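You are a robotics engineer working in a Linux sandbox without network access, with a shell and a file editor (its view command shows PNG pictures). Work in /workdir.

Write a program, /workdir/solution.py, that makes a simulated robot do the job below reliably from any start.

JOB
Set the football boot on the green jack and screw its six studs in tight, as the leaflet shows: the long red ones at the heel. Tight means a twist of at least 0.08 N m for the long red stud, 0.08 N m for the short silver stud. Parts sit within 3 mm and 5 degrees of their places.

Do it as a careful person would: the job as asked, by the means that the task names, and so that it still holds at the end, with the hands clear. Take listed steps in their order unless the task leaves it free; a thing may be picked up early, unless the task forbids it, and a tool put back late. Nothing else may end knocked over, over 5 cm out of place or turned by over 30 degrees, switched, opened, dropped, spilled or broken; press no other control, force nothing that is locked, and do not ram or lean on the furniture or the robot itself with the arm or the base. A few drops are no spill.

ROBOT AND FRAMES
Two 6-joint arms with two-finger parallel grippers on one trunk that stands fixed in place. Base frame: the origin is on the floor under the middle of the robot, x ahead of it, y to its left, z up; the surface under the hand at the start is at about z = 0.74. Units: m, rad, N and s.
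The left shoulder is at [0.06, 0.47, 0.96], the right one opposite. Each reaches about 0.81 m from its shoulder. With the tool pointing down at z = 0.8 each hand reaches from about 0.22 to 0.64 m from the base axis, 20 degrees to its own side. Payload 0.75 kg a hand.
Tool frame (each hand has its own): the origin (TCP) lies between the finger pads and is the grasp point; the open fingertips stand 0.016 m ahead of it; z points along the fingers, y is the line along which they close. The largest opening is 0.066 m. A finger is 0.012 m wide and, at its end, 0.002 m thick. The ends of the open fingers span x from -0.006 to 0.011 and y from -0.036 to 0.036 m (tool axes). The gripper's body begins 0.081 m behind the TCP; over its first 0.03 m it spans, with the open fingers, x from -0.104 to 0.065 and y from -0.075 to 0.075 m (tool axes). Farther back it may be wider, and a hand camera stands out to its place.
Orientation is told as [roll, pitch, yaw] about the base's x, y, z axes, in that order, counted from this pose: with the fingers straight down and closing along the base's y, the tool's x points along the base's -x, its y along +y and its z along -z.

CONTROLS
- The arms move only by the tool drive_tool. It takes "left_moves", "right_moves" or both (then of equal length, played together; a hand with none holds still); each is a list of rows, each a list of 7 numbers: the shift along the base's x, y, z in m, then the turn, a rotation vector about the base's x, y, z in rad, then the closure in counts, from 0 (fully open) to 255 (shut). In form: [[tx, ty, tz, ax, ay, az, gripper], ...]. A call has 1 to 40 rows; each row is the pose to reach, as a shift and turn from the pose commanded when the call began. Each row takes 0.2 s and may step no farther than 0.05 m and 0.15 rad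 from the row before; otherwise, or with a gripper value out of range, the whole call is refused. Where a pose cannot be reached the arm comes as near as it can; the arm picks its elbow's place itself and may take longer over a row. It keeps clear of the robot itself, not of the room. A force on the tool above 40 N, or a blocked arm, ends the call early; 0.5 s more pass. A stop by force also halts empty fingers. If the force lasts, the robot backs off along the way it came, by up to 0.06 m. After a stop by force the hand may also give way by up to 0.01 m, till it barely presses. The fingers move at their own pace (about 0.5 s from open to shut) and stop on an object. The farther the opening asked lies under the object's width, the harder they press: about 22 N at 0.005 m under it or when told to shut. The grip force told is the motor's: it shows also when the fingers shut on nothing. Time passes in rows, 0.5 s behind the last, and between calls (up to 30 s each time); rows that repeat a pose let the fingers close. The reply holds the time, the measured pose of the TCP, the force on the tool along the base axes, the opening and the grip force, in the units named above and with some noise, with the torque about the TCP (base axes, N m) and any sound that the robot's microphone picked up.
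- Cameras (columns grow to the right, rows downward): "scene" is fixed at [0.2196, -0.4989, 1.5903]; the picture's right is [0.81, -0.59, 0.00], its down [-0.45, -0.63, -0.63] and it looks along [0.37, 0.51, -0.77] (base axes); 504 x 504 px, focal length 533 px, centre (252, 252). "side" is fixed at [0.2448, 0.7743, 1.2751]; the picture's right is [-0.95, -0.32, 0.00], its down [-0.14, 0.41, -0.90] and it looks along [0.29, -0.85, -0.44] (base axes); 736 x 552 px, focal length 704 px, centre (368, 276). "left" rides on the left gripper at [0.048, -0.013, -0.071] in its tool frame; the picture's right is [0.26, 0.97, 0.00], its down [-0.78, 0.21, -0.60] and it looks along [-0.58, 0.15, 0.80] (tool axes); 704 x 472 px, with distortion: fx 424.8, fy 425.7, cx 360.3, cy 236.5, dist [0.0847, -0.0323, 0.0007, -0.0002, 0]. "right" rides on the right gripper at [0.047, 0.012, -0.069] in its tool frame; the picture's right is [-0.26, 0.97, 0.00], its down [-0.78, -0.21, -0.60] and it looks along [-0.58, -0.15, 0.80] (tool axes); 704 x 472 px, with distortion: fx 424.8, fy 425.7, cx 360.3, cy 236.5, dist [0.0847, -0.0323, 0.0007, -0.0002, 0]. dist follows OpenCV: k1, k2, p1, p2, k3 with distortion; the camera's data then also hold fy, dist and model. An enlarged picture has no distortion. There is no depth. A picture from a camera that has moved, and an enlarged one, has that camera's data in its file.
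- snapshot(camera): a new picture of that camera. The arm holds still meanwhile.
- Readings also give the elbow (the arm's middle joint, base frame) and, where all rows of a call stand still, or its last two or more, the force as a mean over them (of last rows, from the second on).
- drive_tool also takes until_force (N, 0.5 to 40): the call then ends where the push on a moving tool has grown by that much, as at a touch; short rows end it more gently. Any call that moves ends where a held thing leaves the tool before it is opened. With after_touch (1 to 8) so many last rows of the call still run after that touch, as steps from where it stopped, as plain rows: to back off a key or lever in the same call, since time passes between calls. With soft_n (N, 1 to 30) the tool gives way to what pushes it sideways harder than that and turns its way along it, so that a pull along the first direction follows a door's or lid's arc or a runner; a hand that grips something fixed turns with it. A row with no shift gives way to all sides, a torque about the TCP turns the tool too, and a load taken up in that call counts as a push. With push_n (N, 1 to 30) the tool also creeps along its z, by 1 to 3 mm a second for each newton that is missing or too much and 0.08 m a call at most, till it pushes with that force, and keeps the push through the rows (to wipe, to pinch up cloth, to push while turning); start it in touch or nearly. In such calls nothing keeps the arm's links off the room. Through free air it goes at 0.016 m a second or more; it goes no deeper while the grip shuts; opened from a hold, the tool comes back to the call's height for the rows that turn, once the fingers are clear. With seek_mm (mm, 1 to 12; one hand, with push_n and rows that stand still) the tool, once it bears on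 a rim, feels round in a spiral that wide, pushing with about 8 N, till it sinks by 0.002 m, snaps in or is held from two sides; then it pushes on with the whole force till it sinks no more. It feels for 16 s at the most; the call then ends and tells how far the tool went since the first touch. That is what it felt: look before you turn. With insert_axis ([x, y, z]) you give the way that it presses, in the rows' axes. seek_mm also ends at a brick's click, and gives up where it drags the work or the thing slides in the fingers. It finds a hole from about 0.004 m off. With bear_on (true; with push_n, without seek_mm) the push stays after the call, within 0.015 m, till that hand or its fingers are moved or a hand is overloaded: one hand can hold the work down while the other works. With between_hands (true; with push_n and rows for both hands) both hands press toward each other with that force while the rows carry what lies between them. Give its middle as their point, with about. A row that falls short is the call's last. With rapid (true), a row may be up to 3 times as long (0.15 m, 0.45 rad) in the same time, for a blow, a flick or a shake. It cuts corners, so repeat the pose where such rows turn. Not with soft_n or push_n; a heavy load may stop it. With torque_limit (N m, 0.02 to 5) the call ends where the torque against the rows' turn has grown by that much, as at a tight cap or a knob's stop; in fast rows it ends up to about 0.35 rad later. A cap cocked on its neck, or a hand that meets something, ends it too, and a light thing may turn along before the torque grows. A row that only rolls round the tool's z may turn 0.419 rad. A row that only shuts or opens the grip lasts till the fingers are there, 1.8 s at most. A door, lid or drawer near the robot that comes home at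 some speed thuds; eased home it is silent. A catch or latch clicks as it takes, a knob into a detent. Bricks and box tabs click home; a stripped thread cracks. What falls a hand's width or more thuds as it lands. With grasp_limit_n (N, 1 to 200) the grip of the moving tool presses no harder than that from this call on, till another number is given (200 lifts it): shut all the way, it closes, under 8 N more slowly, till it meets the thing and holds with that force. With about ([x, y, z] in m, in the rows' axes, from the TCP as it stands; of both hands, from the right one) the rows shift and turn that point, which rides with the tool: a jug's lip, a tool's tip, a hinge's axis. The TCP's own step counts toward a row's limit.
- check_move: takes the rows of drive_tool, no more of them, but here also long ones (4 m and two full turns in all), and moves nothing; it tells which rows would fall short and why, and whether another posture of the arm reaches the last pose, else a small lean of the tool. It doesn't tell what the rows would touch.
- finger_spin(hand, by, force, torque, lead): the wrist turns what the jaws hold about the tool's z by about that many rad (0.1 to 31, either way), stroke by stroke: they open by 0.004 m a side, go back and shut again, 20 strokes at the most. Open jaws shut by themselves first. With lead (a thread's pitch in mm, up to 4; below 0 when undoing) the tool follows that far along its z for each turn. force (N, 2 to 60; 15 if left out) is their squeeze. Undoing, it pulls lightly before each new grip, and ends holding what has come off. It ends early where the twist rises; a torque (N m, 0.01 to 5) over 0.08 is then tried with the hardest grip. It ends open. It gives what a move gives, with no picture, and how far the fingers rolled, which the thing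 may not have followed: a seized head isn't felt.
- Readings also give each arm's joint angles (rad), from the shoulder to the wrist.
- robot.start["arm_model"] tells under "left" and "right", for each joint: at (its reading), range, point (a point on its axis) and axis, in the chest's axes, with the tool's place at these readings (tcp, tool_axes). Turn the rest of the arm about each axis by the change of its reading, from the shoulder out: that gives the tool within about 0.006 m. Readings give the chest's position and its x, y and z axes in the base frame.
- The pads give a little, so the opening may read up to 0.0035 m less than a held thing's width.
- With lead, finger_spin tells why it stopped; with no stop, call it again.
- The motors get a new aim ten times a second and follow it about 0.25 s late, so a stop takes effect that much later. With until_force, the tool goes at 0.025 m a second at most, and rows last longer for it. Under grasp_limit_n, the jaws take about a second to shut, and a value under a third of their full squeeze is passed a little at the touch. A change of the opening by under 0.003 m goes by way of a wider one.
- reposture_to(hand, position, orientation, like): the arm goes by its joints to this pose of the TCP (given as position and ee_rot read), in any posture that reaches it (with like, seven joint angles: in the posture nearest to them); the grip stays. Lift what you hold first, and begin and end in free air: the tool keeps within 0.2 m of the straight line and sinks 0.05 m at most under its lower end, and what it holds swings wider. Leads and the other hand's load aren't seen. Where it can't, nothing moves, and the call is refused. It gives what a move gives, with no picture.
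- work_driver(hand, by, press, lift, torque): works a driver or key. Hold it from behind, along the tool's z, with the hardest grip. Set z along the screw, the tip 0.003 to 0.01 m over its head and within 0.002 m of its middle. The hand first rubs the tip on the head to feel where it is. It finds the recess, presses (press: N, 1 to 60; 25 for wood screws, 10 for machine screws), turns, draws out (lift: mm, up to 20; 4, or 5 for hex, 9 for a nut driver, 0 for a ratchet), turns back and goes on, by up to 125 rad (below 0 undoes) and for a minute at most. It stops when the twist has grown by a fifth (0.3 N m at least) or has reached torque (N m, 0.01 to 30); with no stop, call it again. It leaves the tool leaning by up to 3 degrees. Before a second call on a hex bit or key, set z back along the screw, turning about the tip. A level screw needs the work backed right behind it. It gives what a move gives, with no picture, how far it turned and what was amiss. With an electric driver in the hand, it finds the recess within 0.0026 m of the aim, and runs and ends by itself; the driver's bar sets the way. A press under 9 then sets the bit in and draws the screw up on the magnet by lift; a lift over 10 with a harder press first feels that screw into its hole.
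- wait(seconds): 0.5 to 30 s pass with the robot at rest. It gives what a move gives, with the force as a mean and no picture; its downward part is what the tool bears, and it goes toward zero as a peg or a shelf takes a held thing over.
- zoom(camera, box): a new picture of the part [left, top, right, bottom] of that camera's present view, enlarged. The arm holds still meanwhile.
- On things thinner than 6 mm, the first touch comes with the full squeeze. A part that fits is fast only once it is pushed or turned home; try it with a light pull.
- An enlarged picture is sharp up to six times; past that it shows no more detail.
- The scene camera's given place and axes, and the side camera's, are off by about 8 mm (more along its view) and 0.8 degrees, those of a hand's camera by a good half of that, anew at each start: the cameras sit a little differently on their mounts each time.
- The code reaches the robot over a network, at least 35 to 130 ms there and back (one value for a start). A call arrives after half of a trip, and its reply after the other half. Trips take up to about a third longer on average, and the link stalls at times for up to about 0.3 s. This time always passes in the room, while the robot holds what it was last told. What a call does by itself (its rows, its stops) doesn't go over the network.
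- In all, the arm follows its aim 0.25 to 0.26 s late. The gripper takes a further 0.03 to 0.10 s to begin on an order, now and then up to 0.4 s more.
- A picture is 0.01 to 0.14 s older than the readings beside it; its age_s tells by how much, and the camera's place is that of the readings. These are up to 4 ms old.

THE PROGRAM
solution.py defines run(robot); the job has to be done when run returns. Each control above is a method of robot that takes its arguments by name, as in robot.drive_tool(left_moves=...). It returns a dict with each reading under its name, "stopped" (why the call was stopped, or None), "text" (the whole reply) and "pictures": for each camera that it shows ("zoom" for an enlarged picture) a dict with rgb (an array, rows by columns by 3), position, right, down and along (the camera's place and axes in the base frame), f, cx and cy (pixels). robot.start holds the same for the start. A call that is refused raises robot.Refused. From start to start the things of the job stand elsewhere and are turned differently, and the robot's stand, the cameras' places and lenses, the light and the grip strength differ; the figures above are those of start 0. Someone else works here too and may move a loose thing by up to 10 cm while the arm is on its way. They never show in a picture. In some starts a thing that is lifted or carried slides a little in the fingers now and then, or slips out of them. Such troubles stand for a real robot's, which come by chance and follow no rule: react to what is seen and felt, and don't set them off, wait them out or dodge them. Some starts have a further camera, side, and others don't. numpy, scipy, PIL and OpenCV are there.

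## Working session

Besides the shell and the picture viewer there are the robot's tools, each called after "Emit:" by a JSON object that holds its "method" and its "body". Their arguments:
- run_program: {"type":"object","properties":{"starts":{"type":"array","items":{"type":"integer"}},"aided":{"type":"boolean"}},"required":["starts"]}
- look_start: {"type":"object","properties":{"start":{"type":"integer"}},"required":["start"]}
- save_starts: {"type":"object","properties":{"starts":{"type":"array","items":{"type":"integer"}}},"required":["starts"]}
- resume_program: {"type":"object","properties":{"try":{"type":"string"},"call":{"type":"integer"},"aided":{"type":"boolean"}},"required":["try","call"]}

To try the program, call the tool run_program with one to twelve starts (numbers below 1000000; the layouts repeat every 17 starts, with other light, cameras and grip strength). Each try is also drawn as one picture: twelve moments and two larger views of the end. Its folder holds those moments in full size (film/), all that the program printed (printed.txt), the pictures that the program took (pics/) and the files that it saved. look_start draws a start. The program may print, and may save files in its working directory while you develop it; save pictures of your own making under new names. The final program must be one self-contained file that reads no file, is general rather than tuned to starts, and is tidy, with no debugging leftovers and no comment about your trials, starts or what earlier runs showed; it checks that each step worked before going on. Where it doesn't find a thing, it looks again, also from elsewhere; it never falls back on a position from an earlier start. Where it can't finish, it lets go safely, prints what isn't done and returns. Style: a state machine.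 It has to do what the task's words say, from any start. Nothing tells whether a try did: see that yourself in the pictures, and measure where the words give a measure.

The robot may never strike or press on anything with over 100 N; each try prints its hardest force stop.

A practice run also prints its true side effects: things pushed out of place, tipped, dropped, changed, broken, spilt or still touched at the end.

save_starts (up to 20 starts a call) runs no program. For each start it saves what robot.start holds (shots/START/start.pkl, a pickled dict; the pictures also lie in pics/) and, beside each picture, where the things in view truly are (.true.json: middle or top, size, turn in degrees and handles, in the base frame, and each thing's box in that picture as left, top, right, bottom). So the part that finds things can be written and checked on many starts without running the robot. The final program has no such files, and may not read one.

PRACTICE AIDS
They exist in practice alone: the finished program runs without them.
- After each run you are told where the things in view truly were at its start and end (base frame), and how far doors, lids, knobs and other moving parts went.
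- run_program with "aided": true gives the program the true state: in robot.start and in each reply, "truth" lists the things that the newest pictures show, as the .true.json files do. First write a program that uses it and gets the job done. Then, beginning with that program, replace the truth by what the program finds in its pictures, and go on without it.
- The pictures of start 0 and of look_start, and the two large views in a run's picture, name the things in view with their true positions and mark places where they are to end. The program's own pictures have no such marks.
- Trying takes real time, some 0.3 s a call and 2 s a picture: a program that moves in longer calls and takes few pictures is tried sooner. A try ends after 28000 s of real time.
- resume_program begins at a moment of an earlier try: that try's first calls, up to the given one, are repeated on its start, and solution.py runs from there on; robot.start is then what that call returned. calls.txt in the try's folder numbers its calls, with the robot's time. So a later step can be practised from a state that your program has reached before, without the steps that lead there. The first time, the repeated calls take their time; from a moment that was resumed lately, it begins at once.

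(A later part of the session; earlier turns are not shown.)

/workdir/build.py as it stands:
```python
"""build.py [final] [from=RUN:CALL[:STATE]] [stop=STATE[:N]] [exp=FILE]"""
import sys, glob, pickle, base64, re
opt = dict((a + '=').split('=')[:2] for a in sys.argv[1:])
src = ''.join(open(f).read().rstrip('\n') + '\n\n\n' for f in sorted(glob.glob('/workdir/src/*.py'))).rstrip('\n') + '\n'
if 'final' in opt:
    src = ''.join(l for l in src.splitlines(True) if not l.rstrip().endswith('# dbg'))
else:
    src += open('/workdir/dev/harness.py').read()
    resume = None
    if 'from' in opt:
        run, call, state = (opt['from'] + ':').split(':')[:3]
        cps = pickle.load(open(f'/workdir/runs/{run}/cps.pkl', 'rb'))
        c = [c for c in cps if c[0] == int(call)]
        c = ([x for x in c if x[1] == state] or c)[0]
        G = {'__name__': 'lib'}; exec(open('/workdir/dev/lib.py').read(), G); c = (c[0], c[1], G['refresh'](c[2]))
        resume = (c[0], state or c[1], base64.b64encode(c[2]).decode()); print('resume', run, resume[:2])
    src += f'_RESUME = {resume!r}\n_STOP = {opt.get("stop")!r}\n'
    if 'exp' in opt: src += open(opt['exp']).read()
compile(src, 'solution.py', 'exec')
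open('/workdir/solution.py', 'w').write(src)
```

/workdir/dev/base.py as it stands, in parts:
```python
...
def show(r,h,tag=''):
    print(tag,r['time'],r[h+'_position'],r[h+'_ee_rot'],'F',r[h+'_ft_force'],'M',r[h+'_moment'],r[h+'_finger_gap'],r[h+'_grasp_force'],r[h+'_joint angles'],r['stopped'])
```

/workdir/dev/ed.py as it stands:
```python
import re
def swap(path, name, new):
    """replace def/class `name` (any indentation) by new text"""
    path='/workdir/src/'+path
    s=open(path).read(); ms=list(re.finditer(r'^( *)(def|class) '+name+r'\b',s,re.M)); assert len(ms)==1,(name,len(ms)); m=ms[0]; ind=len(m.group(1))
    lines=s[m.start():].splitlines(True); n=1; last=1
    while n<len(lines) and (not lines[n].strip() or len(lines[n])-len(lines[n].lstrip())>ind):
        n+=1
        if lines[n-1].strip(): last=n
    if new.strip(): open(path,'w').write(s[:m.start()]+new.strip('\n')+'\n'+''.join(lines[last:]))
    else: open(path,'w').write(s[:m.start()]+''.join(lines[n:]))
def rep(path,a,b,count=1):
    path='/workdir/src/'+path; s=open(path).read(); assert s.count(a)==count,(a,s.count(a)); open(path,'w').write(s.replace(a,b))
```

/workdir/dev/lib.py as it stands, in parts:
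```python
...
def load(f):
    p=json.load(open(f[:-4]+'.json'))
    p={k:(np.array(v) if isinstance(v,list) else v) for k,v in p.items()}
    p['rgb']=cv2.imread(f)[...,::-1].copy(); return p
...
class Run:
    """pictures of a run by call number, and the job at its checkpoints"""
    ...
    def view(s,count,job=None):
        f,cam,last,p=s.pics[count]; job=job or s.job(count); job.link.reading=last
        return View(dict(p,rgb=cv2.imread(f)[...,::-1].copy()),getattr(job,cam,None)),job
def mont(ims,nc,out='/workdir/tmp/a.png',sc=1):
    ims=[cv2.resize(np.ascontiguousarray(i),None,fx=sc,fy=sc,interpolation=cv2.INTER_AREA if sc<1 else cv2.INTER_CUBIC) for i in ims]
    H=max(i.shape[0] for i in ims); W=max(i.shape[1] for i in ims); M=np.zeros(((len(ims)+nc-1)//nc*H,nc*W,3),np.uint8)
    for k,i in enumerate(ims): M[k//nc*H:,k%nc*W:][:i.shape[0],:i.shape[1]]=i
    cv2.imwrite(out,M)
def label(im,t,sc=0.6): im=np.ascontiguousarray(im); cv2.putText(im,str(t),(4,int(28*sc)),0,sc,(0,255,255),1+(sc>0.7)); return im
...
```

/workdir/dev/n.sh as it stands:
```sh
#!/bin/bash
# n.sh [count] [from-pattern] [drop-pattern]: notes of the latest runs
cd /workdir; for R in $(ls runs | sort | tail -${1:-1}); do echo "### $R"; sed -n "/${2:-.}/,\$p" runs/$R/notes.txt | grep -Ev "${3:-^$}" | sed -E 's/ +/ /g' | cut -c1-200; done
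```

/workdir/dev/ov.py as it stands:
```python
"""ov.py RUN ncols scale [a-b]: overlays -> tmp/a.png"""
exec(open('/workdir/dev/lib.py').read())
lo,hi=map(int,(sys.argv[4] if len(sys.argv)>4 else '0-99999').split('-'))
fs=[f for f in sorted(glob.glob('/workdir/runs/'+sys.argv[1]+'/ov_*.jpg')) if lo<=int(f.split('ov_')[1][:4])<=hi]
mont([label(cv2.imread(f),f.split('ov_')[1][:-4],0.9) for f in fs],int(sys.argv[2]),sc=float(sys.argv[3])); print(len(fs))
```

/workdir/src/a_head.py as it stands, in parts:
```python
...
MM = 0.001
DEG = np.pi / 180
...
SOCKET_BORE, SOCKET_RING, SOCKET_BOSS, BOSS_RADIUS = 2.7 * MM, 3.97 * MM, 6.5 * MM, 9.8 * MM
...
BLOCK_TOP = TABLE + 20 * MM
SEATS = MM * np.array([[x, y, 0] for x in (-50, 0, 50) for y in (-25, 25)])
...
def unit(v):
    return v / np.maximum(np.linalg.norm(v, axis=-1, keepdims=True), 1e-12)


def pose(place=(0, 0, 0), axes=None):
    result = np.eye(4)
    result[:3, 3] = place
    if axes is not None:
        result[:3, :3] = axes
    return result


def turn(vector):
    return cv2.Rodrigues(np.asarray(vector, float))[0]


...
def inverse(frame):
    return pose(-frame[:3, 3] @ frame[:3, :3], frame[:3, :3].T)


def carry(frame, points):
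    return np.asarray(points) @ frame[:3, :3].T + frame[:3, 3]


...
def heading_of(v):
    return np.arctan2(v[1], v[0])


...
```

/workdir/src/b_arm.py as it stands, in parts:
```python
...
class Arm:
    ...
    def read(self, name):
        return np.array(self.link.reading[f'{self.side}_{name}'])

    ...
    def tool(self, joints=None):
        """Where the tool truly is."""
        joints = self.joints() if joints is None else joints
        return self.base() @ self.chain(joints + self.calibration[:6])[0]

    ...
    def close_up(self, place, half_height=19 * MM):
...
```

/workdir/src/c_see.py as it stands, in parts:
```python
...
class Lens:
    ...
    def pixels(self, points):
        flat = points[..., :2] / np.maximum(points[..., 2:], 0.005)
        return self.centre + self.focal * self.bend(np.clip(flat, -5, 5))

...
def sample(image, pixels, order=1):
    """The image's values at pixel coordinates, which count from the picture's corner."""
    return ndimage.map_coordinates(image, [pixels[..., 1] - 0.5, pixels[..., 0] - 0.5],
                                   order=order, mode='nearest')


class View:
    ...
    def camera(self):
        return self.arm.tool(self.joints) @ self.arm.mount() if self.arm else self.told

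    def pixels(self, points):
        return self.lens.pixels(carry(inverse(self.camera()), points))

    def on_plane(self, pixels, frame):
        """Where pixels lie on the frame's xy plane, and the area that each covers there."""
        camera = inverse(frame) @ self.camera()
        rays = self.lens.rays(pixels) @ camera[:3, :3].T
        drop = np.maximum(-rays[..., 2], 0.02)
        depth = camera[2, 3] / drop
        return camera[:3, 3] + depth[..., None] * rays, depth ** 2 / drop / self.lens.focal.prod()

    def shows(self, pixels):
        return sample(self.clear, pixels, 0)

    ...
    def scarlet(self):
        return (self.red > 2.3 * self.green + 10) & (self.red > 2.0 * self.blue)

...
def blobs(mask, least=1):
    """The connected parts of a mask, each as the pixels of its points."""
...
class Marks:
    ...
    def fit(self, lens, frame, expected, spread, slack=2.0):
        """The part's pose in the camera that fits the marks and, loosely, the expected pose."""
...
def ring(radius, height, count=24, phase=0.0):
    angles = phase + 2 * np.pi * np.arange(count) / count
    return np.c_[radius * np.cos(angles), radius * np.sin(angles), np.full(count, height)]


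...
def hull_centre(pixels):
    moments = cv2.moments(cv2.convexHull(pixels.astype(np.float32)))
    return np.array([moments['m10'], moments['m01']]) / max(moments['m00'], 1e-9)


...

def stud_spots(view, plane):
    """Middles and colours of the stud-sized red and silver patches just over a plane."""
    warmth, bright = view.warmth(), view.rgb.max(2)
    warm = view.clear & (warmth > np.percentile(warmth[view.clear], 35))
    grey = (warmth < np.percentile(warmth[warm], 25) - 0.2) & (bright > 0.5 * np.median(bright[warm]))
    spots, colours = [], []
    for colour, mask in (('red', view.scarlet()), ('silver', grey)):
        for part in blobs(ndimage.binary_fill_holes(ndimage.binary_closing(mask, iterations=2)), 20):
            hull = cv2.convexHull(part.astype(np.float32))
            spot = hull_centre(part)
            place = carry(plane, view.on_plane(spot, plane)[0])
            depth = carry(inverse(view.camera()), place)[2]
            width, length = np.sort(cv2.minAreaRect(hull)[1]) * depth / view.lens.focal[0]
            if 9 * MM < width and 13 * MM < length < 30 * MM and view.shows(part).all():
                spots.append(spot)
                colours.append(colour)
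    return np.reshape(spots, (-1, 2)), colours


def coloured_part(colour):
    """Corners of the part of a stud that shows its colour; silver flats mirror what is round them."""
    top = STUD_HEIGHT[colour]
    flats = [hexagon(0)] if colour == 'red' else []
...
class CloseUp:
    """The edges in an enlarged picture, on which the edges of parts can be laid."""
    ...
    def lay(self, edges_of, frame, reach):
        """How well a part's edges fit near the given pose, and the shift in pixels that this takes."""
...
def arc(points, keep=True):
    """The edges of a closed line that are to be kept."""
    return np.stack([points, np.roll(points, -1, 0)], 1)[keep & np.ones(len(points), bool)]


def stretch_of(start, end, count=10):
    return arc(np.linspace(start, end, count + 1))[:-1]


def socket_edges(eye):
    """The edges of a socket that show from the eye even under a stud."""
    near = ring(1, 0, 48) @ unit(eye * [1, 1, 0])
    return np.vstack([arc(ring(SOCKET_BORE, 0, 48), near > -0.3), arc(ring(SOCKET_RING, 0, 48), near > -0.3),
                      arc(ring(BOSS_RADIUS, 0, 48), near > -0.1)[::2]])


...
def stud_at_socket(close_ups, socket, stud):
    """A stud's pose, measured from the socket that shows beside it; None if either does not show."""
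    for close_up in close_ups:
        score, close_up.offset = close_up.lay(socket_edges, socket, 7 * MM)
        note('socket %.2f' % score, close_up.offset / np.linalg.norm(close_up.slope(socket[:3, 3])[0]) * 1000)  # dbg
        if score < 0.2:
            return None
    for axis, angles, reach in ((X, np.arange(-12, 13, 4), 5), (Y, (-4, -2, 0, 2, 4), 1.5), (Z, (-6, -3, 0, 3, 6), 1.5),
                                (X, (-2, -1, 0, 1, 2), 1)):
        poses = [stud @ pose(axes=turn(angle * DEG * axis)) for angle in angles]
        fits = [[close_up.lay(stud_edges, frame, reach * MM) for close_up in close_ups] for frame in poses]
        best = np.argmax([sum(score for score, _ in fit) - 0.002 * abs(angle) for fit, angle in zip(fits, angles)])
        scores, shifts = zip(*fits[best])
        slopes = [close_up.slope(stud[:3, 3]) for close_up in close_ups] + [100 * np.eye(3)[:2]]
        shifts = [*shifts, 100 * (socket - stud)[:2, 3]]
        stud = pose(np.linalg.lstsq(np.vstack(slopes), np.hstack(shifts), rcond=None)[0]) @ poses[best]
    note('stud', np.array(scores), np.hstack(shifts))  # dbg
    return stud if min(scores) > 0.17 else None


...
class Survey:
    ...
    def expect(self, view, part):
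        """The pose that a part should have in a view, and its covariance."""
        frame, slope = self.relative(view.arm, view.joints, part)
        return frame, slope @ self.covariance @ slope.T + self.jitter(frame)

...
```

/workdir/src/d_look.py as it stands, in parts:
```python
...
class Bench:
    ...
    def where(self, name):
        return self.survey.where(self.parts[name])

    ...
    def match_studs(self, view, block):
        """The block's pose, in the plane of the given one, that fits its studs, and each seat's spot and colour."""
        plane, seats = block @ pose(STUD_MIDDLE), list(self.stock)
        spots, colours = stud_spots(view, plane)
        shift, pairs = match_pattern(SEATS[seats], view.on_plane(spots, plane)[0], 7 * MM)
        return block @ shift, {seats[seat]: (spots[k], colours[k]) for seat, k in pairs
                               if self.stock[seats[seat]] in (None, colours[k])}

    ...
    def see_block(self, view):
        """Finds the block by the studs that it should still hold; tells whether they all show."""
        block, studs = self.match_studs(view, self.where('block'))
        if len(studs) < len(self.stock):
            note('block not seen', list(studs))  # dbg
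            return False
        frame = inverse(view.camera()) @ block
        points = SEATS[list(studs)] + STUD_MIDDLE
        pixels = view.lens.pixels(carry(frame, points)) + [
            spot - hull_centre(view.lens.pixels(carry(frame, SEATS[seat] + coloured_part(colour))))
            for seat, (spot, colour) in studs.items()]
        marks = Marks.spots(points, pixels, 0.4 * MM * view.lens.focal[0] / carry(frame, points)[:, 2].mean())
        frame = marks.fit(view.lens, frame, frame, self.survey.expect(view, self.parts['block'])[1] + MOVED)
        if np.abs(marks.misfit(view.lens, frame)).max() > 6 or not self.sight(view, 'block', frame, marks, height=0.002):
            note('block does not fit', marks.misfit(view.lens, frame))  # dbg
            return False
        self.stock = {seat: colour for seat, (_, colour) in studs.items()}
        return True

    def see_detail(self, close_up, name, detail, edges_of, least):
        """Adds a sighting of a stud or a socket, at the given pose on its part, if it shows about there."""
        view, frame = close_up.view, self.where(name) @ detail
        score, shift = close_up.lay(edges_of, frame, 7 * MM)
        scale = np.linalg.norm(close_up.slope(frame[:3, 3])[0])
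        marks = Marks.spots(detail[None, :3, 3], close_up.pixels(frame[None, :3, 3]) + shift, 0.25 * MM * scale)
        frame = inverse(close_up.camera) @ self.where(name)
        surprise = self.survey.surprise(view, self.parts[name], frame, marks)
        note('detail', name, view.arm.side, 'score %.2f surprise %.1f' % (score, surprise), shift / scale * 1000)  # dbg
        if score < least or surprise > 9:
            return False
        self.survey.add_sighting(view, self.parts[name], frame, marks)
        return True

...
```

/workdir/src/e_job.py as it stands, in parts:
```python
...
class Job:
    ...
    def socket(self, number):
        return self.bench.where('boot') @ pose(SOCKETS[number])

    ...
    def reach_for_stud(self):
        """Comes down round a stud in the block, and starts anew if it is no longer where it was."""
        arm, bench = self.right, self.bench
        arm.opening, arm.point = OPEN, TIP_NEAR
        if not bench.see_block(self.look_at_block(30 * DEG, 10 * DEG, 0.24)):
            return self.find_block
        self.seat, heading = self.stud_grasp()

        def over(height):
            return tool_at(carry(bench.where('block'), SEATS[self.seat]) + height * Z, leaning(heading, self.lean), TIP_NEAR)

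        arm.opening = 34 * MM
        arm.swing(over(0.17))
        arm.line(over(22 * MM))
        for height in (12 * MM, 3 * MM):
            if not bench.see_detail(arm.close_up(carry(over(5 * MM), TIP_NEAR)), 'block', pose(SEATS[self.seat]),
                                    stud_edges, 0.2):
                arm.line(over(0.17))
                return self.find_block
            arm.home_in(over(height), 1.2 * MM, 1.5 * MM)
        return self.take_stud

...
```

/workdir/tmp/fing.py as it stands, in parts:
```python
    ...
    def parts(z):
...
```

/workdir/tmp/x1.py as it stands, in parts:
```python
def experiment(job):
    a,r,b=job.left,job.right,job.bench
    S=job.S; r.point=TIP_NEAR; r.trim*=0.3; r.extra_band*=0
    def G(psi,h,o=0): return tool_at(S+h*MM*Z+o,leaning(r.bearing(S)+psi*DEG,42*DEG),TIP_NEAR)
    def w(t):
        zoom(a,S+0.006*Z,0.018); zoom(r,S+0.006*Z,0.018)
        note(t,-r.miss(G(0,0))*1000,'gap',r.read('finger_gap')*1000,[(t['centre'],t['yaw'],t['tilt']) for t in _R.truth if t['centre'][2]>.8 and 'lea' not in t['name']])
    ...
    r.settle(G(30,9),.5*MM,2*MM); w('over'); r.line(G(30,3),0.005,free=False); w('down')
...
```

```bash
cd /workdir && cat > tmp/t1.py <<'E'
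exec(open('/workdir/dev/lib.py').read())
R=Run('038_start16'); ims=[]
for c in (69,71,73,83,99,101):
    v,job=R.view(c); sp,col=stud_spots(v,pose((BLOCK_TOP+.009)*Z)); im=v.rgb.astype(np.uint8)[...,::-1].copy(); im[~v.clear]//=2
    for s,k in zip(sp,col): cv2.circle(im,tuple(s.astype(int).tolist()),4,(0,255,0),-1)
    ims.append(label(im,c))
mont(ims,3,sc=.75)
E
python tmp/t1.py
```

```text
(no output)
```

View /workdir/tmp/a.png

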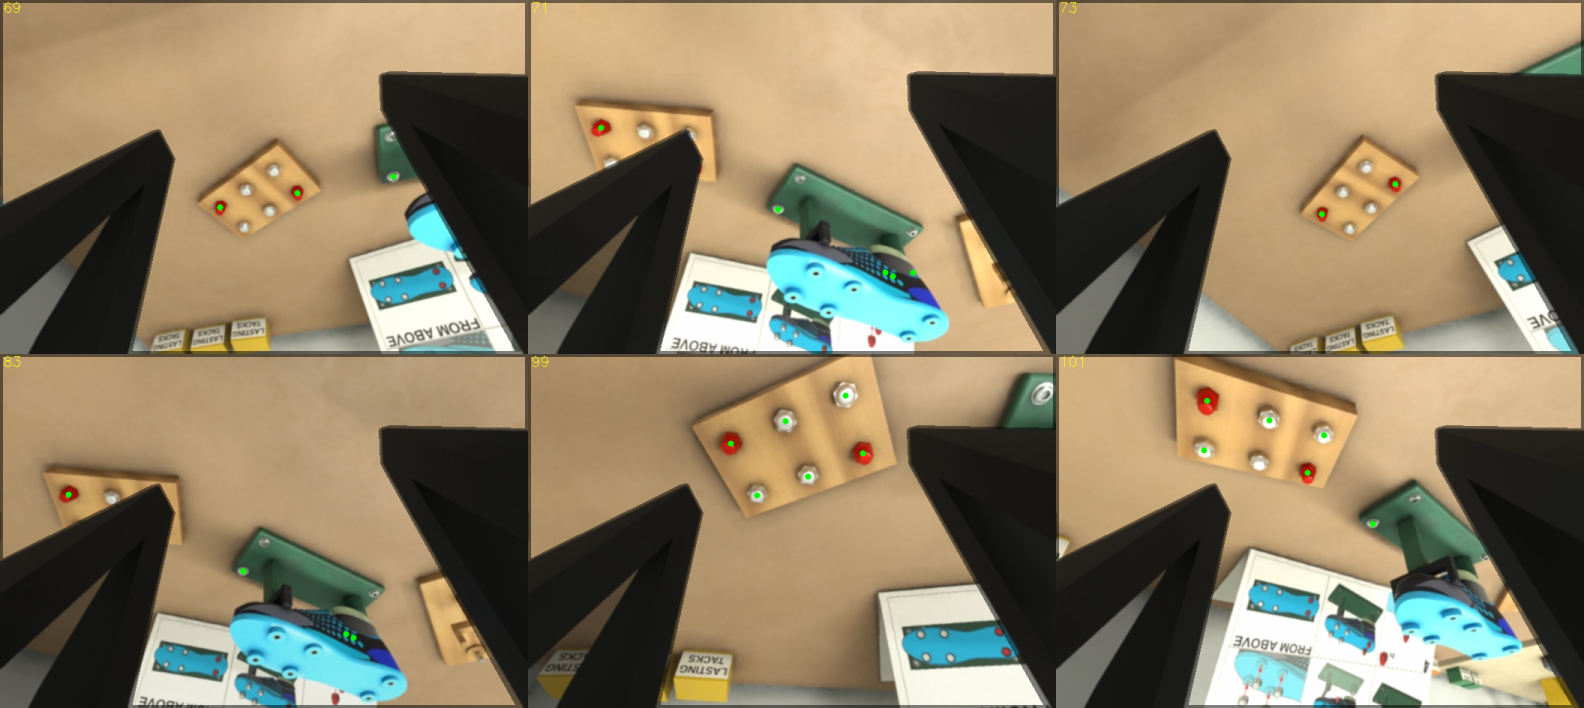

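```bash
cd /workdir && cat > tmp/e.py <<'E'
exec(open('/workdir/dev/ed.py').read())
swap('c_see.py','stud_spots','''
def stud_spots(view, plane):
    """Middles and colours of the stud-sized red and silver patches on wood just under a plane."""
    height = (inverse(plane) @ view.camera())[2, 3]
    window = int(28 * MM * view.lens.focal[0] / max(height, 0.1)) | 1
    warmth = np.where(view.clear & ~view.scarlet(), view.warmth(), 0)
    wood = ndimage.grey_closing(ndimage.grey_opening(warmth, window // 5 | 1), window)
    spots, colours = [], []
    for colour, mask in (('red', view.scarlet()), ('silver', (warmth < wood - 0.22) & ~view.scarlet())):
        for part in blobs(ndimage.binary_fill_holes(ndimage.binary_closing(mask, iterations=2)), 20):
            hull = cv2.convexHull(part.astype(np.float32))
            spot = hull_centre(part)
            place = carry(plane, view.on_plane(spot, plane)[0])
            depth = carry(inverse(view.camera()), place)[2]
            width, length = np.sort(cv2.minAreaRect(hull)[1]) * depth / view.lens.focal[0]
            alone = all(np.linalg.norm(spot - other) > window / 4 for other in spots)
            if 9 * MM < width and 13 * MM < length < 30 * MM and view.shows(part).all() and alone \\
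                    and np.median(sample(wood, part)) > 0.3:
                spots.append(spot)
                colours.append(colour)
    return np.reshape(spots, (-1, 2)), colours
''')
rep('d_look.py','''        frame = inverse(close_up.camera) @ self.where(name)
        surprise''','''        expected, spread = self.survey.expect(view, self.parts[name])
        frame = marks.fit(view.lens, expected, expected, spread + np.diag([1, 1, 1, 0, 0, 0]) * 0.01 ** 2)
        surprise''')
E
python tmp/e.py; cat >> dev/lib.py <<'E'
def truth_of(s):
    T={}
    for f in glob.glob(f'/workdir/shots/{s%17}/**/*.true.json',recursive=True):
        for v in json.load(open(f)).values():
            if isinstance(v,list) and v and isinstance(v[0],dict):
                for t in v: T[t['name']]=t
    return T
E
cat > tmp/t1.py <<'E'
exec(open('/workdir/dev/lib.py').read())
def note(*a): pass
for d in sorted(glob.glob('runs/033*')+glob.glob('runs/037*')+glob.glob('runs/038*')):
    R=Run(d[5:]); k=truth_of(int(d.split('start')[1]))['stud block']; out=[]
    for c in [c for c in R.pics if R.pics[c][1]=='right' and 'dist' in R.pics[c][3]][:(5 if '038' not in d else 30)]:
        v,job=R.view(c,R.job(c,True)); job.bench.stock=dict.fromkeys(range(6)); B,S=job.bench.match_studs(v,pose(BLOCK_TOP*Z))
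        vis=v.shows(v.pixels(carry(pose([*k['centre'][:2],.769],turn(k['yaw']*DEG*Z)),SEATS))).sum()
        out.append('%d/%d(%.0f)'%(len(S),vis,1000*np.linalg.norm(B[:2,3]-k['centre'][:2])))
    print(d[5:],*out)
E
python tmp/t1.py
```

```text
033_start1 6/6(26) 4/6(26) 6/6(26) 5/6(3) 1/0(176)
033_start10 5/5(8) 6/6(8) 4/5(8) 5/6(3) 2/0(810)
033_start3 6/6(11) 6/6(11) 6/6(11) 1/1(169) 2/0(179)
033_start4 6/6(14) 6/5(14) 6/6(14) 1/2(237) 2/0(248)
033_start6 6/6(7) 6/6(7) 6/6(7) 2/0(172) 1/0(378)
033_start7 6/6(35) 6/5(35) 6/6(34) 2/0(220) 1/0(223)
033_start8 6/6(32) 6/6(33) 6/6(31) 2/0(141) 1/0(269)
033_start9 6/6(15) 4/5(15) 6/6(15) 4/4(42) 1/2(83)
037_start12 6/6(31) 3/4(27) 6/6(31) 2/2(103) 1/0(447)
037_start13 6/6(14) 3/3(36) 6/6(14) 1/2(94) 1/0(223)
037_start14 5/5(21) 6/6(22) 5/5(22) 1/0(145) 6/6(1)
037_start16 6/6(14) 1/2(43) 6/6(14) 3/3(49) 1/0(206)
037_start18 6/6(25) 5/6(26) 6/6(25) 1/1(181) 1/0(774)
037_start21 6/6(16) 6/6(17) 6/6(16) 0/0(570) 0/0(570)
037_start23 6/6(9) 6/6(10) 6/6(10) 2/0(202) 2/0(370)
037_start32 6/6(11) 4/4(49) 6/6(12) 2/3(98) 1/0(437)
038_start16 6/6(6) 2/2(86) 6/6(7) 6/6(6) 2/2(28) 6/6(6) 6/6(7) 4/4(7) 6/6(6) 6/6(8) 6/6(8) 6/6(8)
```

```bash
cd /workdir && cat > tmp/e.py <<'E'
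exec(open('/workdir/dev/ed.py').read())
rep('d_look.py','''; tells whether they all show."""''','''; tells whether they show."""''')
rep('d_look.py',"        if len(studs) < len(self.stock):\n","        if len(studs) < min(len(self.stock), 3 if all(self.stock.values()) else 6):\n")
rep('d_look.py',"self.stock = {seat: colour for seat, (_, colour) in studs.items()}","self.stock.update({seat: colour for seat, (_, colour) in studs.items()})")
rep('e_job.py',"for height in (12 * MM, 3 * MM):","for height in (12 * MM, 2.5 * MM):")
E
python tmp/e.py; echo 'def patch(job): job.tight|={3,4,5}' > tmp/x1.py; python build.py from=038_start16:152 exp=tmp/x1.py
```

```text
resume 038_start16 (152, 'screw_stud')
```

Emit:
{"method": "resume_program", "body": {"try": "038_start16", "call": 152, "aided": true}}

```text
start 16: the program ran to its end; ended at 1502 s after 520 calls; force stops 0; side effects: none; picture: runs/039_start16/film.png
truly, at the start (base frame, m): football boot middle [0.499, 0.256, 0.816], turned 146.0 degrees; long red stud middle [0.576, -0.362, 0.767], turned -64.0 degrees; long red stud middle [0.577, -0.251, 0.767], turned -64.0 degrees; short silver stud middle [0.532, -0.272, 0.764], turned -64.0 degrees; short silver stud middle [0.554, -0.317, 0.764], turned -64.0 degrees; short silver stud middle [0.599, -0.296, 0.764], turned -64.0 degrees; short silver stud middle [0.621, -0.341, 0.764], turned -64.0 degrees; stud block middle [0.577, -0.306, 0.75], turned -64.0 degrees; carrying board middle [0.499, 0.256, 0.787], turned 146.0 degrees
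truly, at the end (base frame, m): football boot middle [0.56, -0.02, 0.844], turned 180.0 degrees; long red stud middle [0.581, 0.067, 0.904], turned 171.0 degrees; long red stud middle [0.54, 0.067, 0.904], turned 170.0 degrees; short silver stud middle [0.586, -0.047, 0.902], turned 175.0 degrees; short silver stud middle [0.554, -0.317, 0.764], turned -64.0 degrees; short silver stud middle [0.599, -0.296, 0.764], turned -64.0 degrees; short silver stud middle [0.62, -0.341, 0.764], turned -64.0 degrees; carrying board middle [0.499, 0.256, 0.787], turned 146.0 degrees; stud block middle [0.576, -0.307, 0.75], turned -64.0 degrees
```

```bash
cd /workdir; dev/n.sh 1 . 's socket|s stud|s grip [0-9]' | cut -c1-170 | head -150
```

```text
### 039_start16
152 298s ===== screw_stud
153 298s height [0. 0. 3.27] expected 3.27
153 298s [(' sil', [0.586, -0.047, 0.905], -141.0, 0, [0.896, 0.914])]
171 346s arrived [-0.89 0.18 -0.3 ] allowance [-0.94 0.72 -0.36]
178 362s ===== screw_stud
179 362s height [ 0. -0.05 2.28] expected 2.47
179 362s [(' sil', [0.587, -0.047, 0.904], -140.0, 0, [0.895, 0.913])]
203 423s ===== screw_stud
204 423s height [-0. 0.12 1.42] expected 1.67
204 423s [(' sil', [0.587, -0.047, 0.903], -141.0, 0, [0.895, 0.912])]
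228 483s ===== screw_stud
229 483s height [-0. -0.08 0.85] expected 0.87
229 483s [(' sil', [0.586, -0.048, 0.903], -140.0, 0, [0.894, 0.911])]
241 514s ===== screw_stud
242 514s height [-0. -0. 0.47] expected 0.47
242 514s [(' sil', [0.587, -0.047, 0.902], 39.0, 0, [0.894, 0.911])]
242 514s ===== tighten_stud
245 521s step 14.8 [-0.07 0.2 0.04] 26.0
246 523s step 14.8 [ 0.17 -0.09 0. ] 25.8
247 525s step 14.8 [ 0.23 -0.11 0.02] 26.1
248 527s step 14.8 [ 0.23 -0.04 0.11] 26.0
252 535s step 14.8 [0.07 0.02 0.02] 26.4
253 537s step 14.8 [-0.01 0.16 -0.03] 25.9
254 538s step 14.8 [ 0.23 -0.03 0.04] 26.1
255 540s step 14.8 [ 0.21 -0.13 0.05] 26.0
259 548s step 14.8 [0.02 0.14 0.09] 26.3
260 550s step 14.8 [0.01 0.15 0.01] 26.6
261 552s step 14.8 [ 0.16 0.09 -0.03] 25.9
262 554s step 14.8 [ 0.19 -0.04 0.08] 26.5
265 562s arrived [ 0.15 -0.16 -0.3 ] allowance [-1.21 0.7 -1.36]
267 565s step 14.8 [-0.01 0.17 0.08] 26.5
268 567s step 14.8 [ 0.1 -0.01 0.06] 25.8
269 569s step 15 [ 0.17 -0.09 0.13] 26.1
270 571s step 16 [-0.07 -0.07 0.2 ] 26.1
272 572s height [-0. -1.93 -0.28] expected 0.00
272 572s [(' sil', [0.588, -0.048, 0.901], 173.0, 2, [0.892, 0.91])]
272 572s ===== level_boot
274 577s [('football', [0.56, -0.02, 0.844], 178.0, 2, [0.788, 0.9]), ('carrying', [0.499, 0.256, 0.787], 146.0, 0, [0.74, 0.834])]
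278 588s ===== choose_stud
278 588s ===== reach_for_stud
280 592s sight block right 10 surprise 2.6 misfit 0.52 [ 0.07 1.33 -0.29 0.38 -0.1 2.3 ]
280 592s grasp (np.float64(1.9169305358288011), 1, np.float64(7.772266198716331))
283 599s detail block right score 0.47 surprise 2.0 [-0.24 -1.28]
284 602s arrived [ 1.83 -0.65 2.06] allowance [0.26 0.17 0.29]
285 605s arrived [ 0.46 -0.5 0.1 ] allowance [ 0.49 -0.08 0.34]
286 605s detail block right score 0.49 surprise 0.4 [ 0.08 -0.16]
287 609s arrived [-0.67 0.26 0.26] allowance [-0.05 0.13 0.55]
287 609s ===== take_stud
288 610s gripped tip [ 569.79 -362.8 766.43] F [-6.5 0. 3.6] M [-0.08 -0.08 -0.18] gap 0.0148 26.4 cmd-q [ -2.41 -5.1 -11.74 6.34 4.4 -3.74]
290 616s [('red ', [0.576, -0.363, 0.954], -64.0, 2, [0.942, 0.965]), (' sil', [0.586, -0.047, 0.902], 175.0, 0, [0.893, 0.911])]
290 616s ===== carry_stud
295 632s arrived [ 0.3 0.36 -0.32] allowance [0.2 0.42 0.3 ]
295 632s ===== set_stud
297 632s tip [-0.09 -1.55 3.87] tilt [0.68 1. ] in hand [ 7.47 -0.97 5.56]
297 632s [('red ', [0.54, 0.066, 0.913], -100.0, 1, [0.902, 0.925]), (' sil', [0.586, -0.047, 0.902], 175.0, 0, [0.893, 0.911])]
298 636s arrived [-0.82 0.85 -0.04] allowance [-0.46 1.1 0.27]
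299 639s arrived [ 0.76 -0.23 0.78] allowance [-0.08 0.98 0.66]
302 642s tip [ 0. -0.03 -0.77] tilt [ 0.11 -0.06] in hand [ 8.05 -0.43 5.02]
302 642s [('red ', [0.54, 0.067, 0.909], -100.0, 1, [0.898, 0.92]), (' sil', [0.587, -0.047, 0.902], 175.0, 1, [0.893, 0.91])]
302 642s ===== start_thread
307 658s ===== take_over
310 664s detail boot left score 0.34 surprise 2.9 [ 1.14 -0.24]
311 667s arrived [-0.05 1.13 -0.43] allowance [-0.04 0.9 -0.34]
312 670s arrived [-0.62 -0.31 -0.25] allowance [-0.35 0.75 -0.47]
313 670s detail boot left score 0.38 surprise 1.6 [ 0.57 -0.16]
314 674s arrived [0.3 0.83 1.1 ] allowance [-0.11 1.41 0.41]
315 677s arrived [-0.47 -0.34 -0.49] allowance [-0.35 1.24 0.16]
317 681s ===== carry_stud
322 696s arrived [-0.46 -1.56 -0.07] allowance [-0.72 -0. 0.11]
323 700s arrived [1.63 0.52 0.04] allowance [0.09 0.26 0.13]
324 703s arrived [-0.34 -0.49 0.16] allowance [-0.08 0.01 0.21]
324 703s ===== set_stud
326 703s tip [0.62 0.51 5.7 ] tilt [-0. -0.19] in hand [5.02 0.06 5.1 ]
326 703s [('red ', [0.581, 0.067, 0.915], -98.0, 1, [0.904, 0.926]), (' sil', [0.586, -0.047, 0.902], 175.0, 0, [0.893, 0.911])]
327 706s arrived [-0.25 -0.29 0.47] allowance [-0.28 -0.22 0.58]
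330 709s tip [ 0.06 0.04 -0.77] tilt [-0.16 0.12] in hand [5.63 0.29 4.3 ]
330 709s [('red ', [0.581, 0.066, 0.909], -98.0, 0, [0.897, 0.92]), (' sil', [0.586, -0.047, 0.902], 175.0, 0, [0.893, 0.91])]
330 709s ===== start_thread
334 723s ===== screw_stud
335 723s height [0.07 0.04 4.05] expected 4.07
335 723s [('red ', [0.58, 0.067, 0.908], -159.0, 0, [0.897, 0.92]), (' sil', [0.586, -0.047, 0.902], 175.0, 0, [0.893, 0.911])]
359 783s ===== screw_stud
360 783s height [0.06 0.03 3.17] expected 3.27
360 783s [('red ', [0.58, 0.067, 0.908], -158.0, 0, [0.896, 0.919]), (' sil', [0.586, -0.047, 0.902], 175.0, 0, [0.893, 0.91])]
384 844s ===== screw_stud
385 844s height [0.06 0.03 2.37] expected 2.47
385 844s [('red ', [0.58, 0.067, 0.907], -158.0, 0, [0.896, 0.918]), (' sil', [0.587, -0.047, 0.902], 175.0, 0, [0.893, 0.91])]
409 904s ===== screw_stud
410 904s height [0.13 0.07 1.55] expected 1.67
410 904s [('red ', [0.581, 0.067, 0.906], -159.0, 0, [0.895, 0.917]), (' sil', [0.587, -0.047, 0.902], 175.0, 0, [0.893, 0.91])]
434 965s ===== screw_stud
435 965s height [-0.68 -0.39 3.04] expected 0.87
435 965s [('red ', [0.581, 0.067, 0.905], -158.0, 0, [0.894, 0.916]), (' sil', [0.587, -0.047, 0.902], 175.0, 0, [0.893, 0.91])]
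447 995s ===== screw_stud
448 995s height [0.01 0. 0.02] expected 0.47
448 995s [('red ', [0.58, 0.067, 0.905], 22.0, 0, [0.894, 0.916]), (' sil', [0.586, -0.047, 0.902], 175.0, 0, [0.893, 0.91])]
448 995s ===== tighten_stud
451 1002s step 14.8 [0.27 0.14 0.11] 26.3
452 1004s step 14.8 [0.21 0.09 0.05] 26.1
453 1006s step 14.8 [-0.07 -0.27 0.09] 26.0
454 1008s step 14.8 [ 0. -0.26 0.05] 26.3
457 1016s arrived [-0.09 -0.39 -1.12] allowance [ 0.11 -0.32 -0.51]
459 1019s step 14.8 [0.19 0.06 0.07] 26.4
460 1021s step 14.8 [0.22 0.13 0.01] 26.0
461 1023s step 14.8 [ 0.03 -0.22 0.04] 26.1
462 1024s step 14.8 [ 0. -0.31 0.1 ] 26.2
466 1032s step 14.8 [0.25 0.06 0.09] 25.2
467 1034s step 14.8 [ 0.15 0. -0.04] 26.2
468 1036s step 14.8 [-0.01 -0.29 0.05] 25.9
469 1038s step 14.8 [-0.2 -0.17 0.1 ] 25.7
473 1046s step 14.8 [0.21 0.01 0.1 ] 26.0
474 1048s step 14.8 [0.17 0.01 0.06] 25.9
475 1050s step 16.1 [-0.03 -0.28 0.31] 25.9
477 1051s height [-0.4 -0.4 0.55] expected 0.00
477 1051s [('red ', [0.581, 0.067, 0.904], 171.0, 0, [0.893, 0.916]), (' sil', [0.586, -0.047, 0.902], 175.0, 0, [0.893, 0.91])]
477 1051s ===== level_boot
479 1054s [('football', [0.56, -0.019, 0.844], 180.0, 0, [0.79, 0.898]), ('carrying', [0.499, 0.256, 0.787], 146.0, 0, [0.74, 0.834])]
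483 1065s ===== choose_stud
483 1065s ===== reach_for_stud
485 1068s sight block right 8 surprise 2.0 misfit 0.30 [ 0.13 0.81 -0.02 -0.02 -0.21 -1.56]
485 1068s grasp (np.float64(1.637297171517754), 4, np.float64(7.772553879269227))
488 1075s detail block right score 0.47 surprise 0.5 [ 0.08 -0.24]
489 1078s arrived [ 1.76 -0.91 0.79] allowance [1.33 0.25 1.29]
490 1082s arrived [-0.18 -0.03 -1.32] allowance [1.24 0.24 0.63]
491 1082s detail block right score 0.45 surprise 1.0 [ 0. -0.4]
492 1085s arrived [ 0.56 -1.02 -0.42] allowance [ 1.69 -0.58 0.29]
492 1085s ===== take_stud
493 1086s gripped tip [ 571.45 -250.07 766.98] F [-2.7 -0.4 0.8] M [0.16 0.07 0.04] gap 0.0148 26.5 cmd-q [ -1.4 -6.59 -10.07 3.58 -2.58 -4.63]
495 1092s [('red ', [0.581, 0.067, 0.904], 171.0, 0, [0.893, 0.916]), ('red ', [0.577, -0.251, 0.956], -65.0, 1, [0.945, 0.967]), (' sil', [0.586, -0.047, 0.902], 175.0, 
495 1092s ===== carry_stud
500 1107s arrived [-1.53 1.42 0.93] allowance [0.47 0.56 1.04]
501 1110s arrived [ 0.15 -0.45 0.24] allowance [0.54 0.33 1.15]
501 1110s ===== set_stud
503 1110s tip [ 0.18 -0.5 5.42] tilt [-0.54 -0.61] in hand [ 6.85 -0.92 4.19]
503 1110s [('red ', [0.581, 0.067, 0.904], 171.0, 0, [0.893, 0.916]), ('red ', [0.54, 0.067, 0.915], -100.0, 0, [0.903, 0.926]), (' sil', [0.586, -0.047, 0.902], 175.0, 0
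504 1114s arrived [-0.72 0.8 -0.41] allowance [-0.03 0.97 0.83]
505 1117s arrived [-0.11 -0.38 0.9 ] allowance [-0.08 0.78 1.28]
508 1120s tip [-0.05 0.03 -0.8 ] tilt [-0.07 -0.11] in hand [ 8.16 -0.64 4.98]
508 1120s [('red ', [0.581, 0.067, 0.904], 171.0, 0, [0.893, 0.916]), ('red ', [0.54, 0.067, 0.909], -100.0, 0, [0.897, 0.92]), (' sil', [0.586, -0.047, 0.902], 175.0, 0,
508 1120s ===== start_thread
513 1136s ===== take_over
516 1142s detail boot left score 0.35 surprise 1.6 [0.57 0.08]
517 1145s arrived [-0.12 -0.07 1.87] allowance [ 0.09 -0.26 1.54]
518 1148s arrived [-0.35 -0.22 -0.12] allowance [-0.09 -0.37 1.48]
519 1148s detail boot left score 0.39 surprise 1.4 [0.49 0.08]
520 1152s arrived [-0.28 0.5 0.72] allowance [-0.31 0.03 2.06]
520 1152s ===== screw_stud
521 1152s height [0. 0. 4.2] expected 4.20
521 1152s [('red ', [0.58, 0.067, 0.904], 171.0, 0, [0.893, 0.916]), ('red ', [0.539, 0.067, 0.909], -100.0, 0, [0.897, 0.92]), (' sil', [0.586, -0.047, 0.902], 175.0, 0,
```

```bash
cd /workdir
dev/n.sh 1 '^521' 's socket|s stud|s grip [0-9]|\[\(' | grep -v 'step 14.8' | cut -c1-150 | tail -22; python dev/ov.py 039_start16 5 0.66 229-477; python - <<'E'
import pickle
L=pickle.load(open('/workdir/runs/039_start16/log.pkl','rb'))
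print([t for t in [r for n,k,r in L if r.get('truth')][-1]['truth'] if 'red' in t['name'] or 'boot' in t['name']])
E
```

```text
### 039_start16
521 1152s height [0. 0. 4.2] expected 4.20
544 1209s ===== screw_stud
545 1209s height [0.01 0.01 3.49] expected 3.40
569 1270s ===== screw_stud
570 1270s height [0. 0. 2.6] expected 2.60
576 1287s arrived [-0.44 0.02 -0.33] allowance [-0.18 -1.59 1.46]
595 1333s ===== screw_stud
596 1333s height [0.01 0.01 1.89] expected 1.80
620 1394s ===== screw_stud
621 1394s height [-0.56 -0.29 3.15] expected 1.00
637 1435s ===== screw_stud
638 1435s height [0.01 0. 0.02] expected 0.47
638 1435s ===== tighten_stud
664 1487s step 16.1 [-0.06 -0.15 0.28] 25.9
666 1488s height [-0.26 -0.24 2.82] expected 0.00
666 1488s ===== level_boot
672 1502s ===== choose_stud
672 1502s ===== done
18
[{'name': 'football boot', 'centre': [0.56, -0.02, 0.844], 'size': [0.079, 0.245, 0.108], 'yaw': 180.0, 'tilt': 0, 'foot_top_z': [0.79, 0.898]}, {'name': 'long red stud', 'centre': [0.581, 0.067, 0.904], 'size': [0.016, 0.018, 0.022], 'yaw': 171.0, 'tilt': 0, 'foot_top_z': [0.893, 0.916]}, {'name': 'long red stud', 'centre': [0.54, 0.067, 0.904], 'size': [0.016, 0.018, 0.022], 'yaw': 170.0, 'tilt': 0, 'foot_top_z': [0.893, 0.916]}]
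```

View /workdir/tmp/a.png

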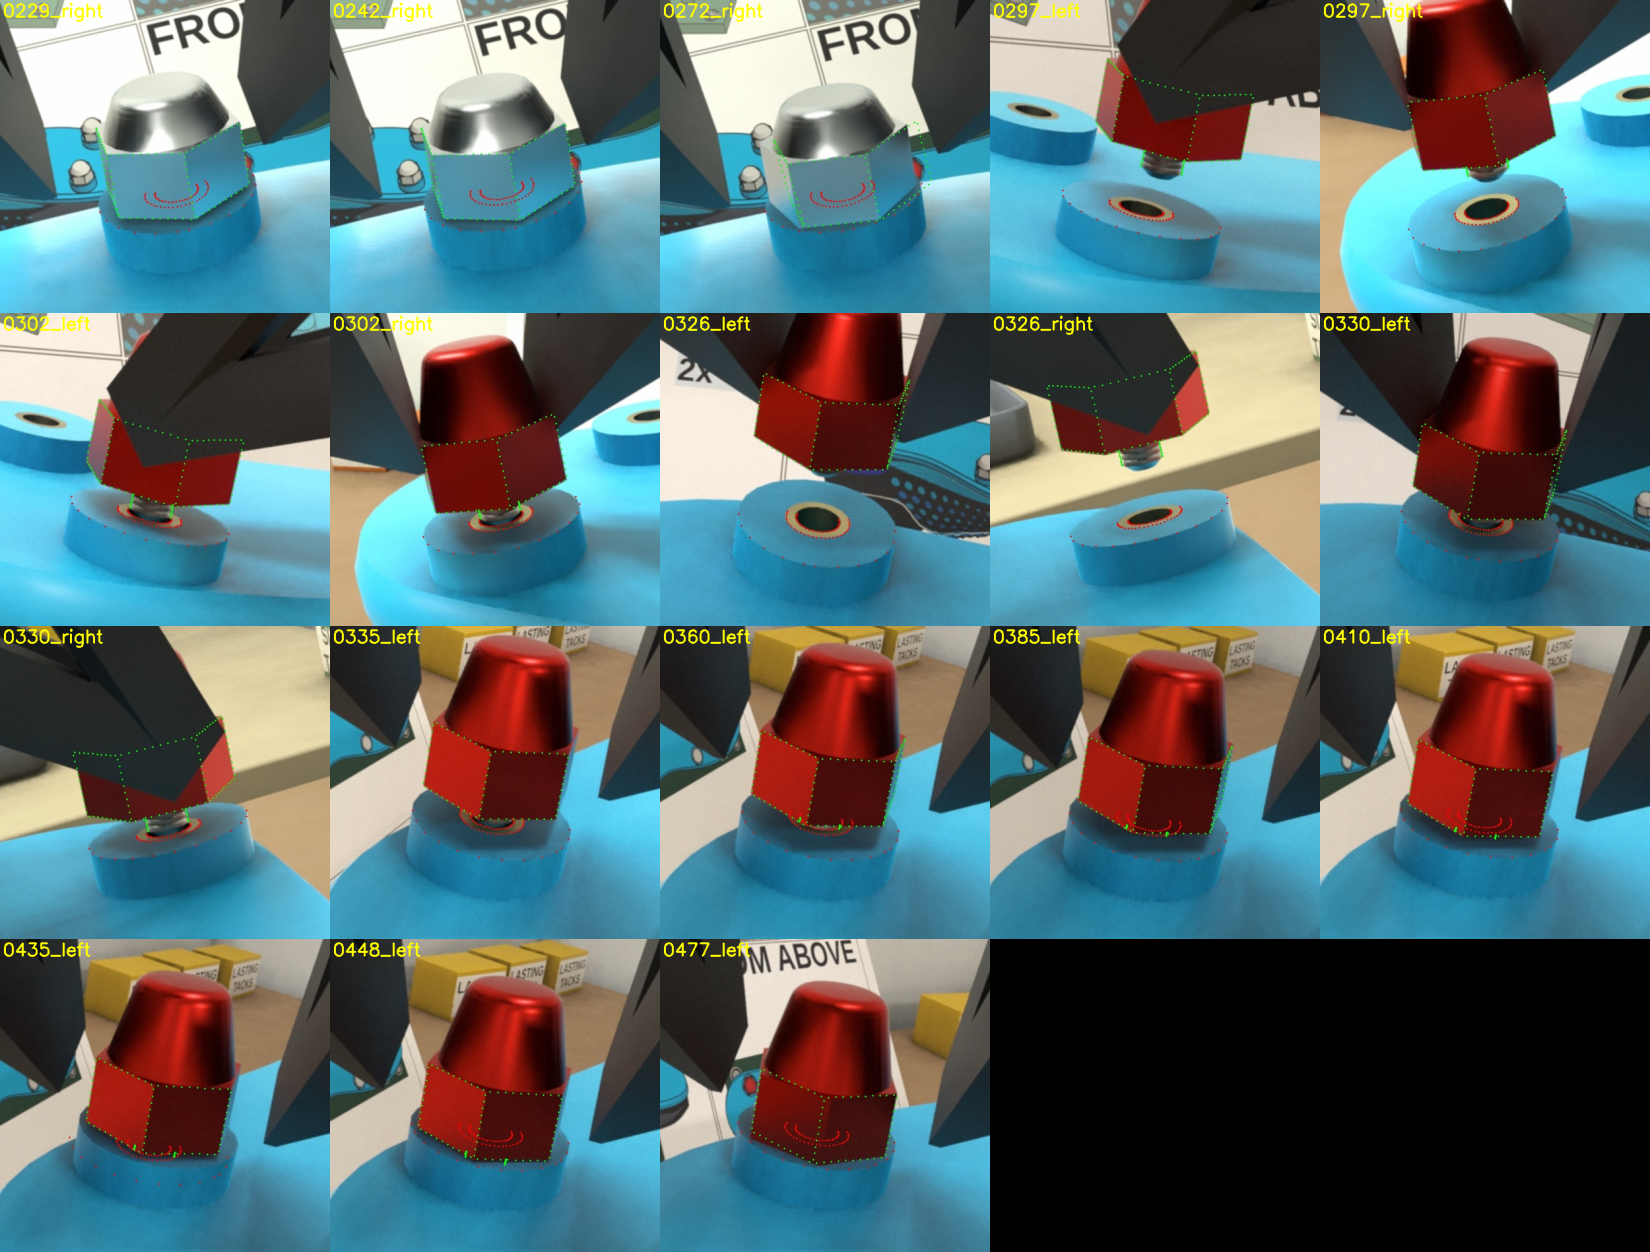

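```bash
cd /workdir && cat > tmp/e.py <<'E'
exec(open('/workdir/dev/ed.py').read())
swap('c_see.py','socket_edges','''
def near_arc(radius, eye, reach):
    return arc(ring(radius, 0, 48), ring(1, 0, 48) @ unit(eye * [1, 1, 0]) > -reach)


def boss_edges(eye):
    """The edges of the boss round a socket that show from the eye under a stud that is down."""
    across = BOSS_RADIUS * unit(np.cross(Z, eye))
    return np.vstack([near_arc(BOSS_RADIUS, eye, 0.1), *(stretch_of(0 * Z, -4 * MM * Z) + [[[across]], [[-across]]])])


def socket_edges(eye):
    """The edges of a socket that show from the eye under a stud that is not yet screwed in."""
    return np.vstack([near_arc(SOCKET_BORE, eye, 0.3), near_arc(SOCKET_RING, eye, 0.3), boss_edges(eye)[::2]])
''')
rep('c_see.py','''    for close_up in close_ups:
        score, close_up.offset = close_up.lay(socket_edges, socket, 7 * MM)''','''    covered = (stud - socket)[2, 3] < 3.2 * MM and len(close_ups) == 1
    for close_up in close_ups:
        score, close_up.offset = close_up.lay(boss_edges if covered else socket_edges, socket, 7 * MM)''')
E
python tmp/e.py; cat > tmp/t1.py <<'E'
exec(open('/workdir/dev/lib.py').read())
R=Run('039_start16'); ims=[]
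for c in (153,179,204,229,242,272,360,385,410,435,448,477,570,596,621,638,666):
    v,job=R.view(c,R.job(c)); C=[CloseUp(v)]; S=job.socket(job.target); T=job.arm.tool(); tight=c in(272,477,666); h=0 if tight else job.height
    P=stud_at_socket(C,S,pose(S[:3,3]+h*Z,turn((heading_of(T[:3,1])+tight*10*DEG)*Z)))
    print('   ',c,None if P is None else (P-S)[:3,3]*1000,'%.2f'%(h*1000))
E
python tmp/t1.py | paste - - - | sed -E 's/ +/ /g'
```

```text
socket 0.43 [-0.41 -0.08]	stud [0.46] [-1. -2. 0. 0.]	 153 [ 0. -0.05 3.08] 3.27
socket 0.50 [ 0.41 -0.08]	stud [0.46] [ 0. -1. -0. 0.01]	 179 [ 0. -0.07 2.37] 2.47
socket 0.51 [0.33 0.08]	stud [0.47] [ 0. 0. 0. -0.01]	 204 [-0. 0.09 1.6 ] 1.67
socket 0.55 [-0.33 -0.49]	stud [0.44] [ 0. -2. 0. 0.01]	 229 [-0. -0.07 0.76] 0.87
socket 0.51 [ 0.08 -0.24]	stud [0.46] [ 0. 1. -0. -0.]	 242 [-0. -0. 0.47] 0.47
socket 0.44 [-1.06 -0.08]	stud [0.35] [ 1. 3. -0. 0.02]	 272 [ 0. -0.19 -0.31] 0.00
socket 0.41 [-0.49 0. ]	stud [0.49] [ 0. -2. -0.01 -0. ]	 360 [0.06 0.03 3.17] 3.27
socket 0.49 [-0.08 0.16]	stud [0.5] [ 1. -2. -0. -0.]	 385 [0.06 0.03 2.37] 2.47
socket 0.52 [-0.16 -0.16]	stud [0.51] [ 0. -2. -0.01 -0. ]	 410 [0.06 0.03 1.57] 1.67
socket 0.51 [-0.16 0.24]	stud [0.51] [ 0. -2. 0. 0.]	 435 [-0.02 -0.01 0.7 ] 0.87
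socket 0.52 [-0.33 -0.08]	stud [0.45] [0. 2. 0.01 0.01]	 448 [-0.08 -0.04 -0.05] 0.47
socket 0.53 [0.57 0.49]	stud [0.4] [-1. 0. 0.02 0.02]	 477 [-0.23 -0.23 0.06] 0.00
socket 0.48 [0.08 0.24]	stud [0.5] [0. 0. 0. 0.]	 570 [0. 0. 2.6] 2.60
socket 0.49 [-0.49 -0.16]	stud [0.49] [0. 0. 0.01 0. ]	 596 [-0.07 -0.04 1.81] 1.80
socket 0.50 [-0.16 0. ]	stud [0.5] [0. 0. 0. 0.]	 621 [0. 0. 1.] 1.00
socket 0.50 [0. 0.]	stud [0.51] [ 1. -4. 0. 0.]	 638 [0.01 0. 0.02] 0.47
socket 0.45 [1.46 1.87]	stud [0.39] [ 0. -2. 0.01 0.01]	 666 [-0.14 -0.13 -0.14] 0.00
```

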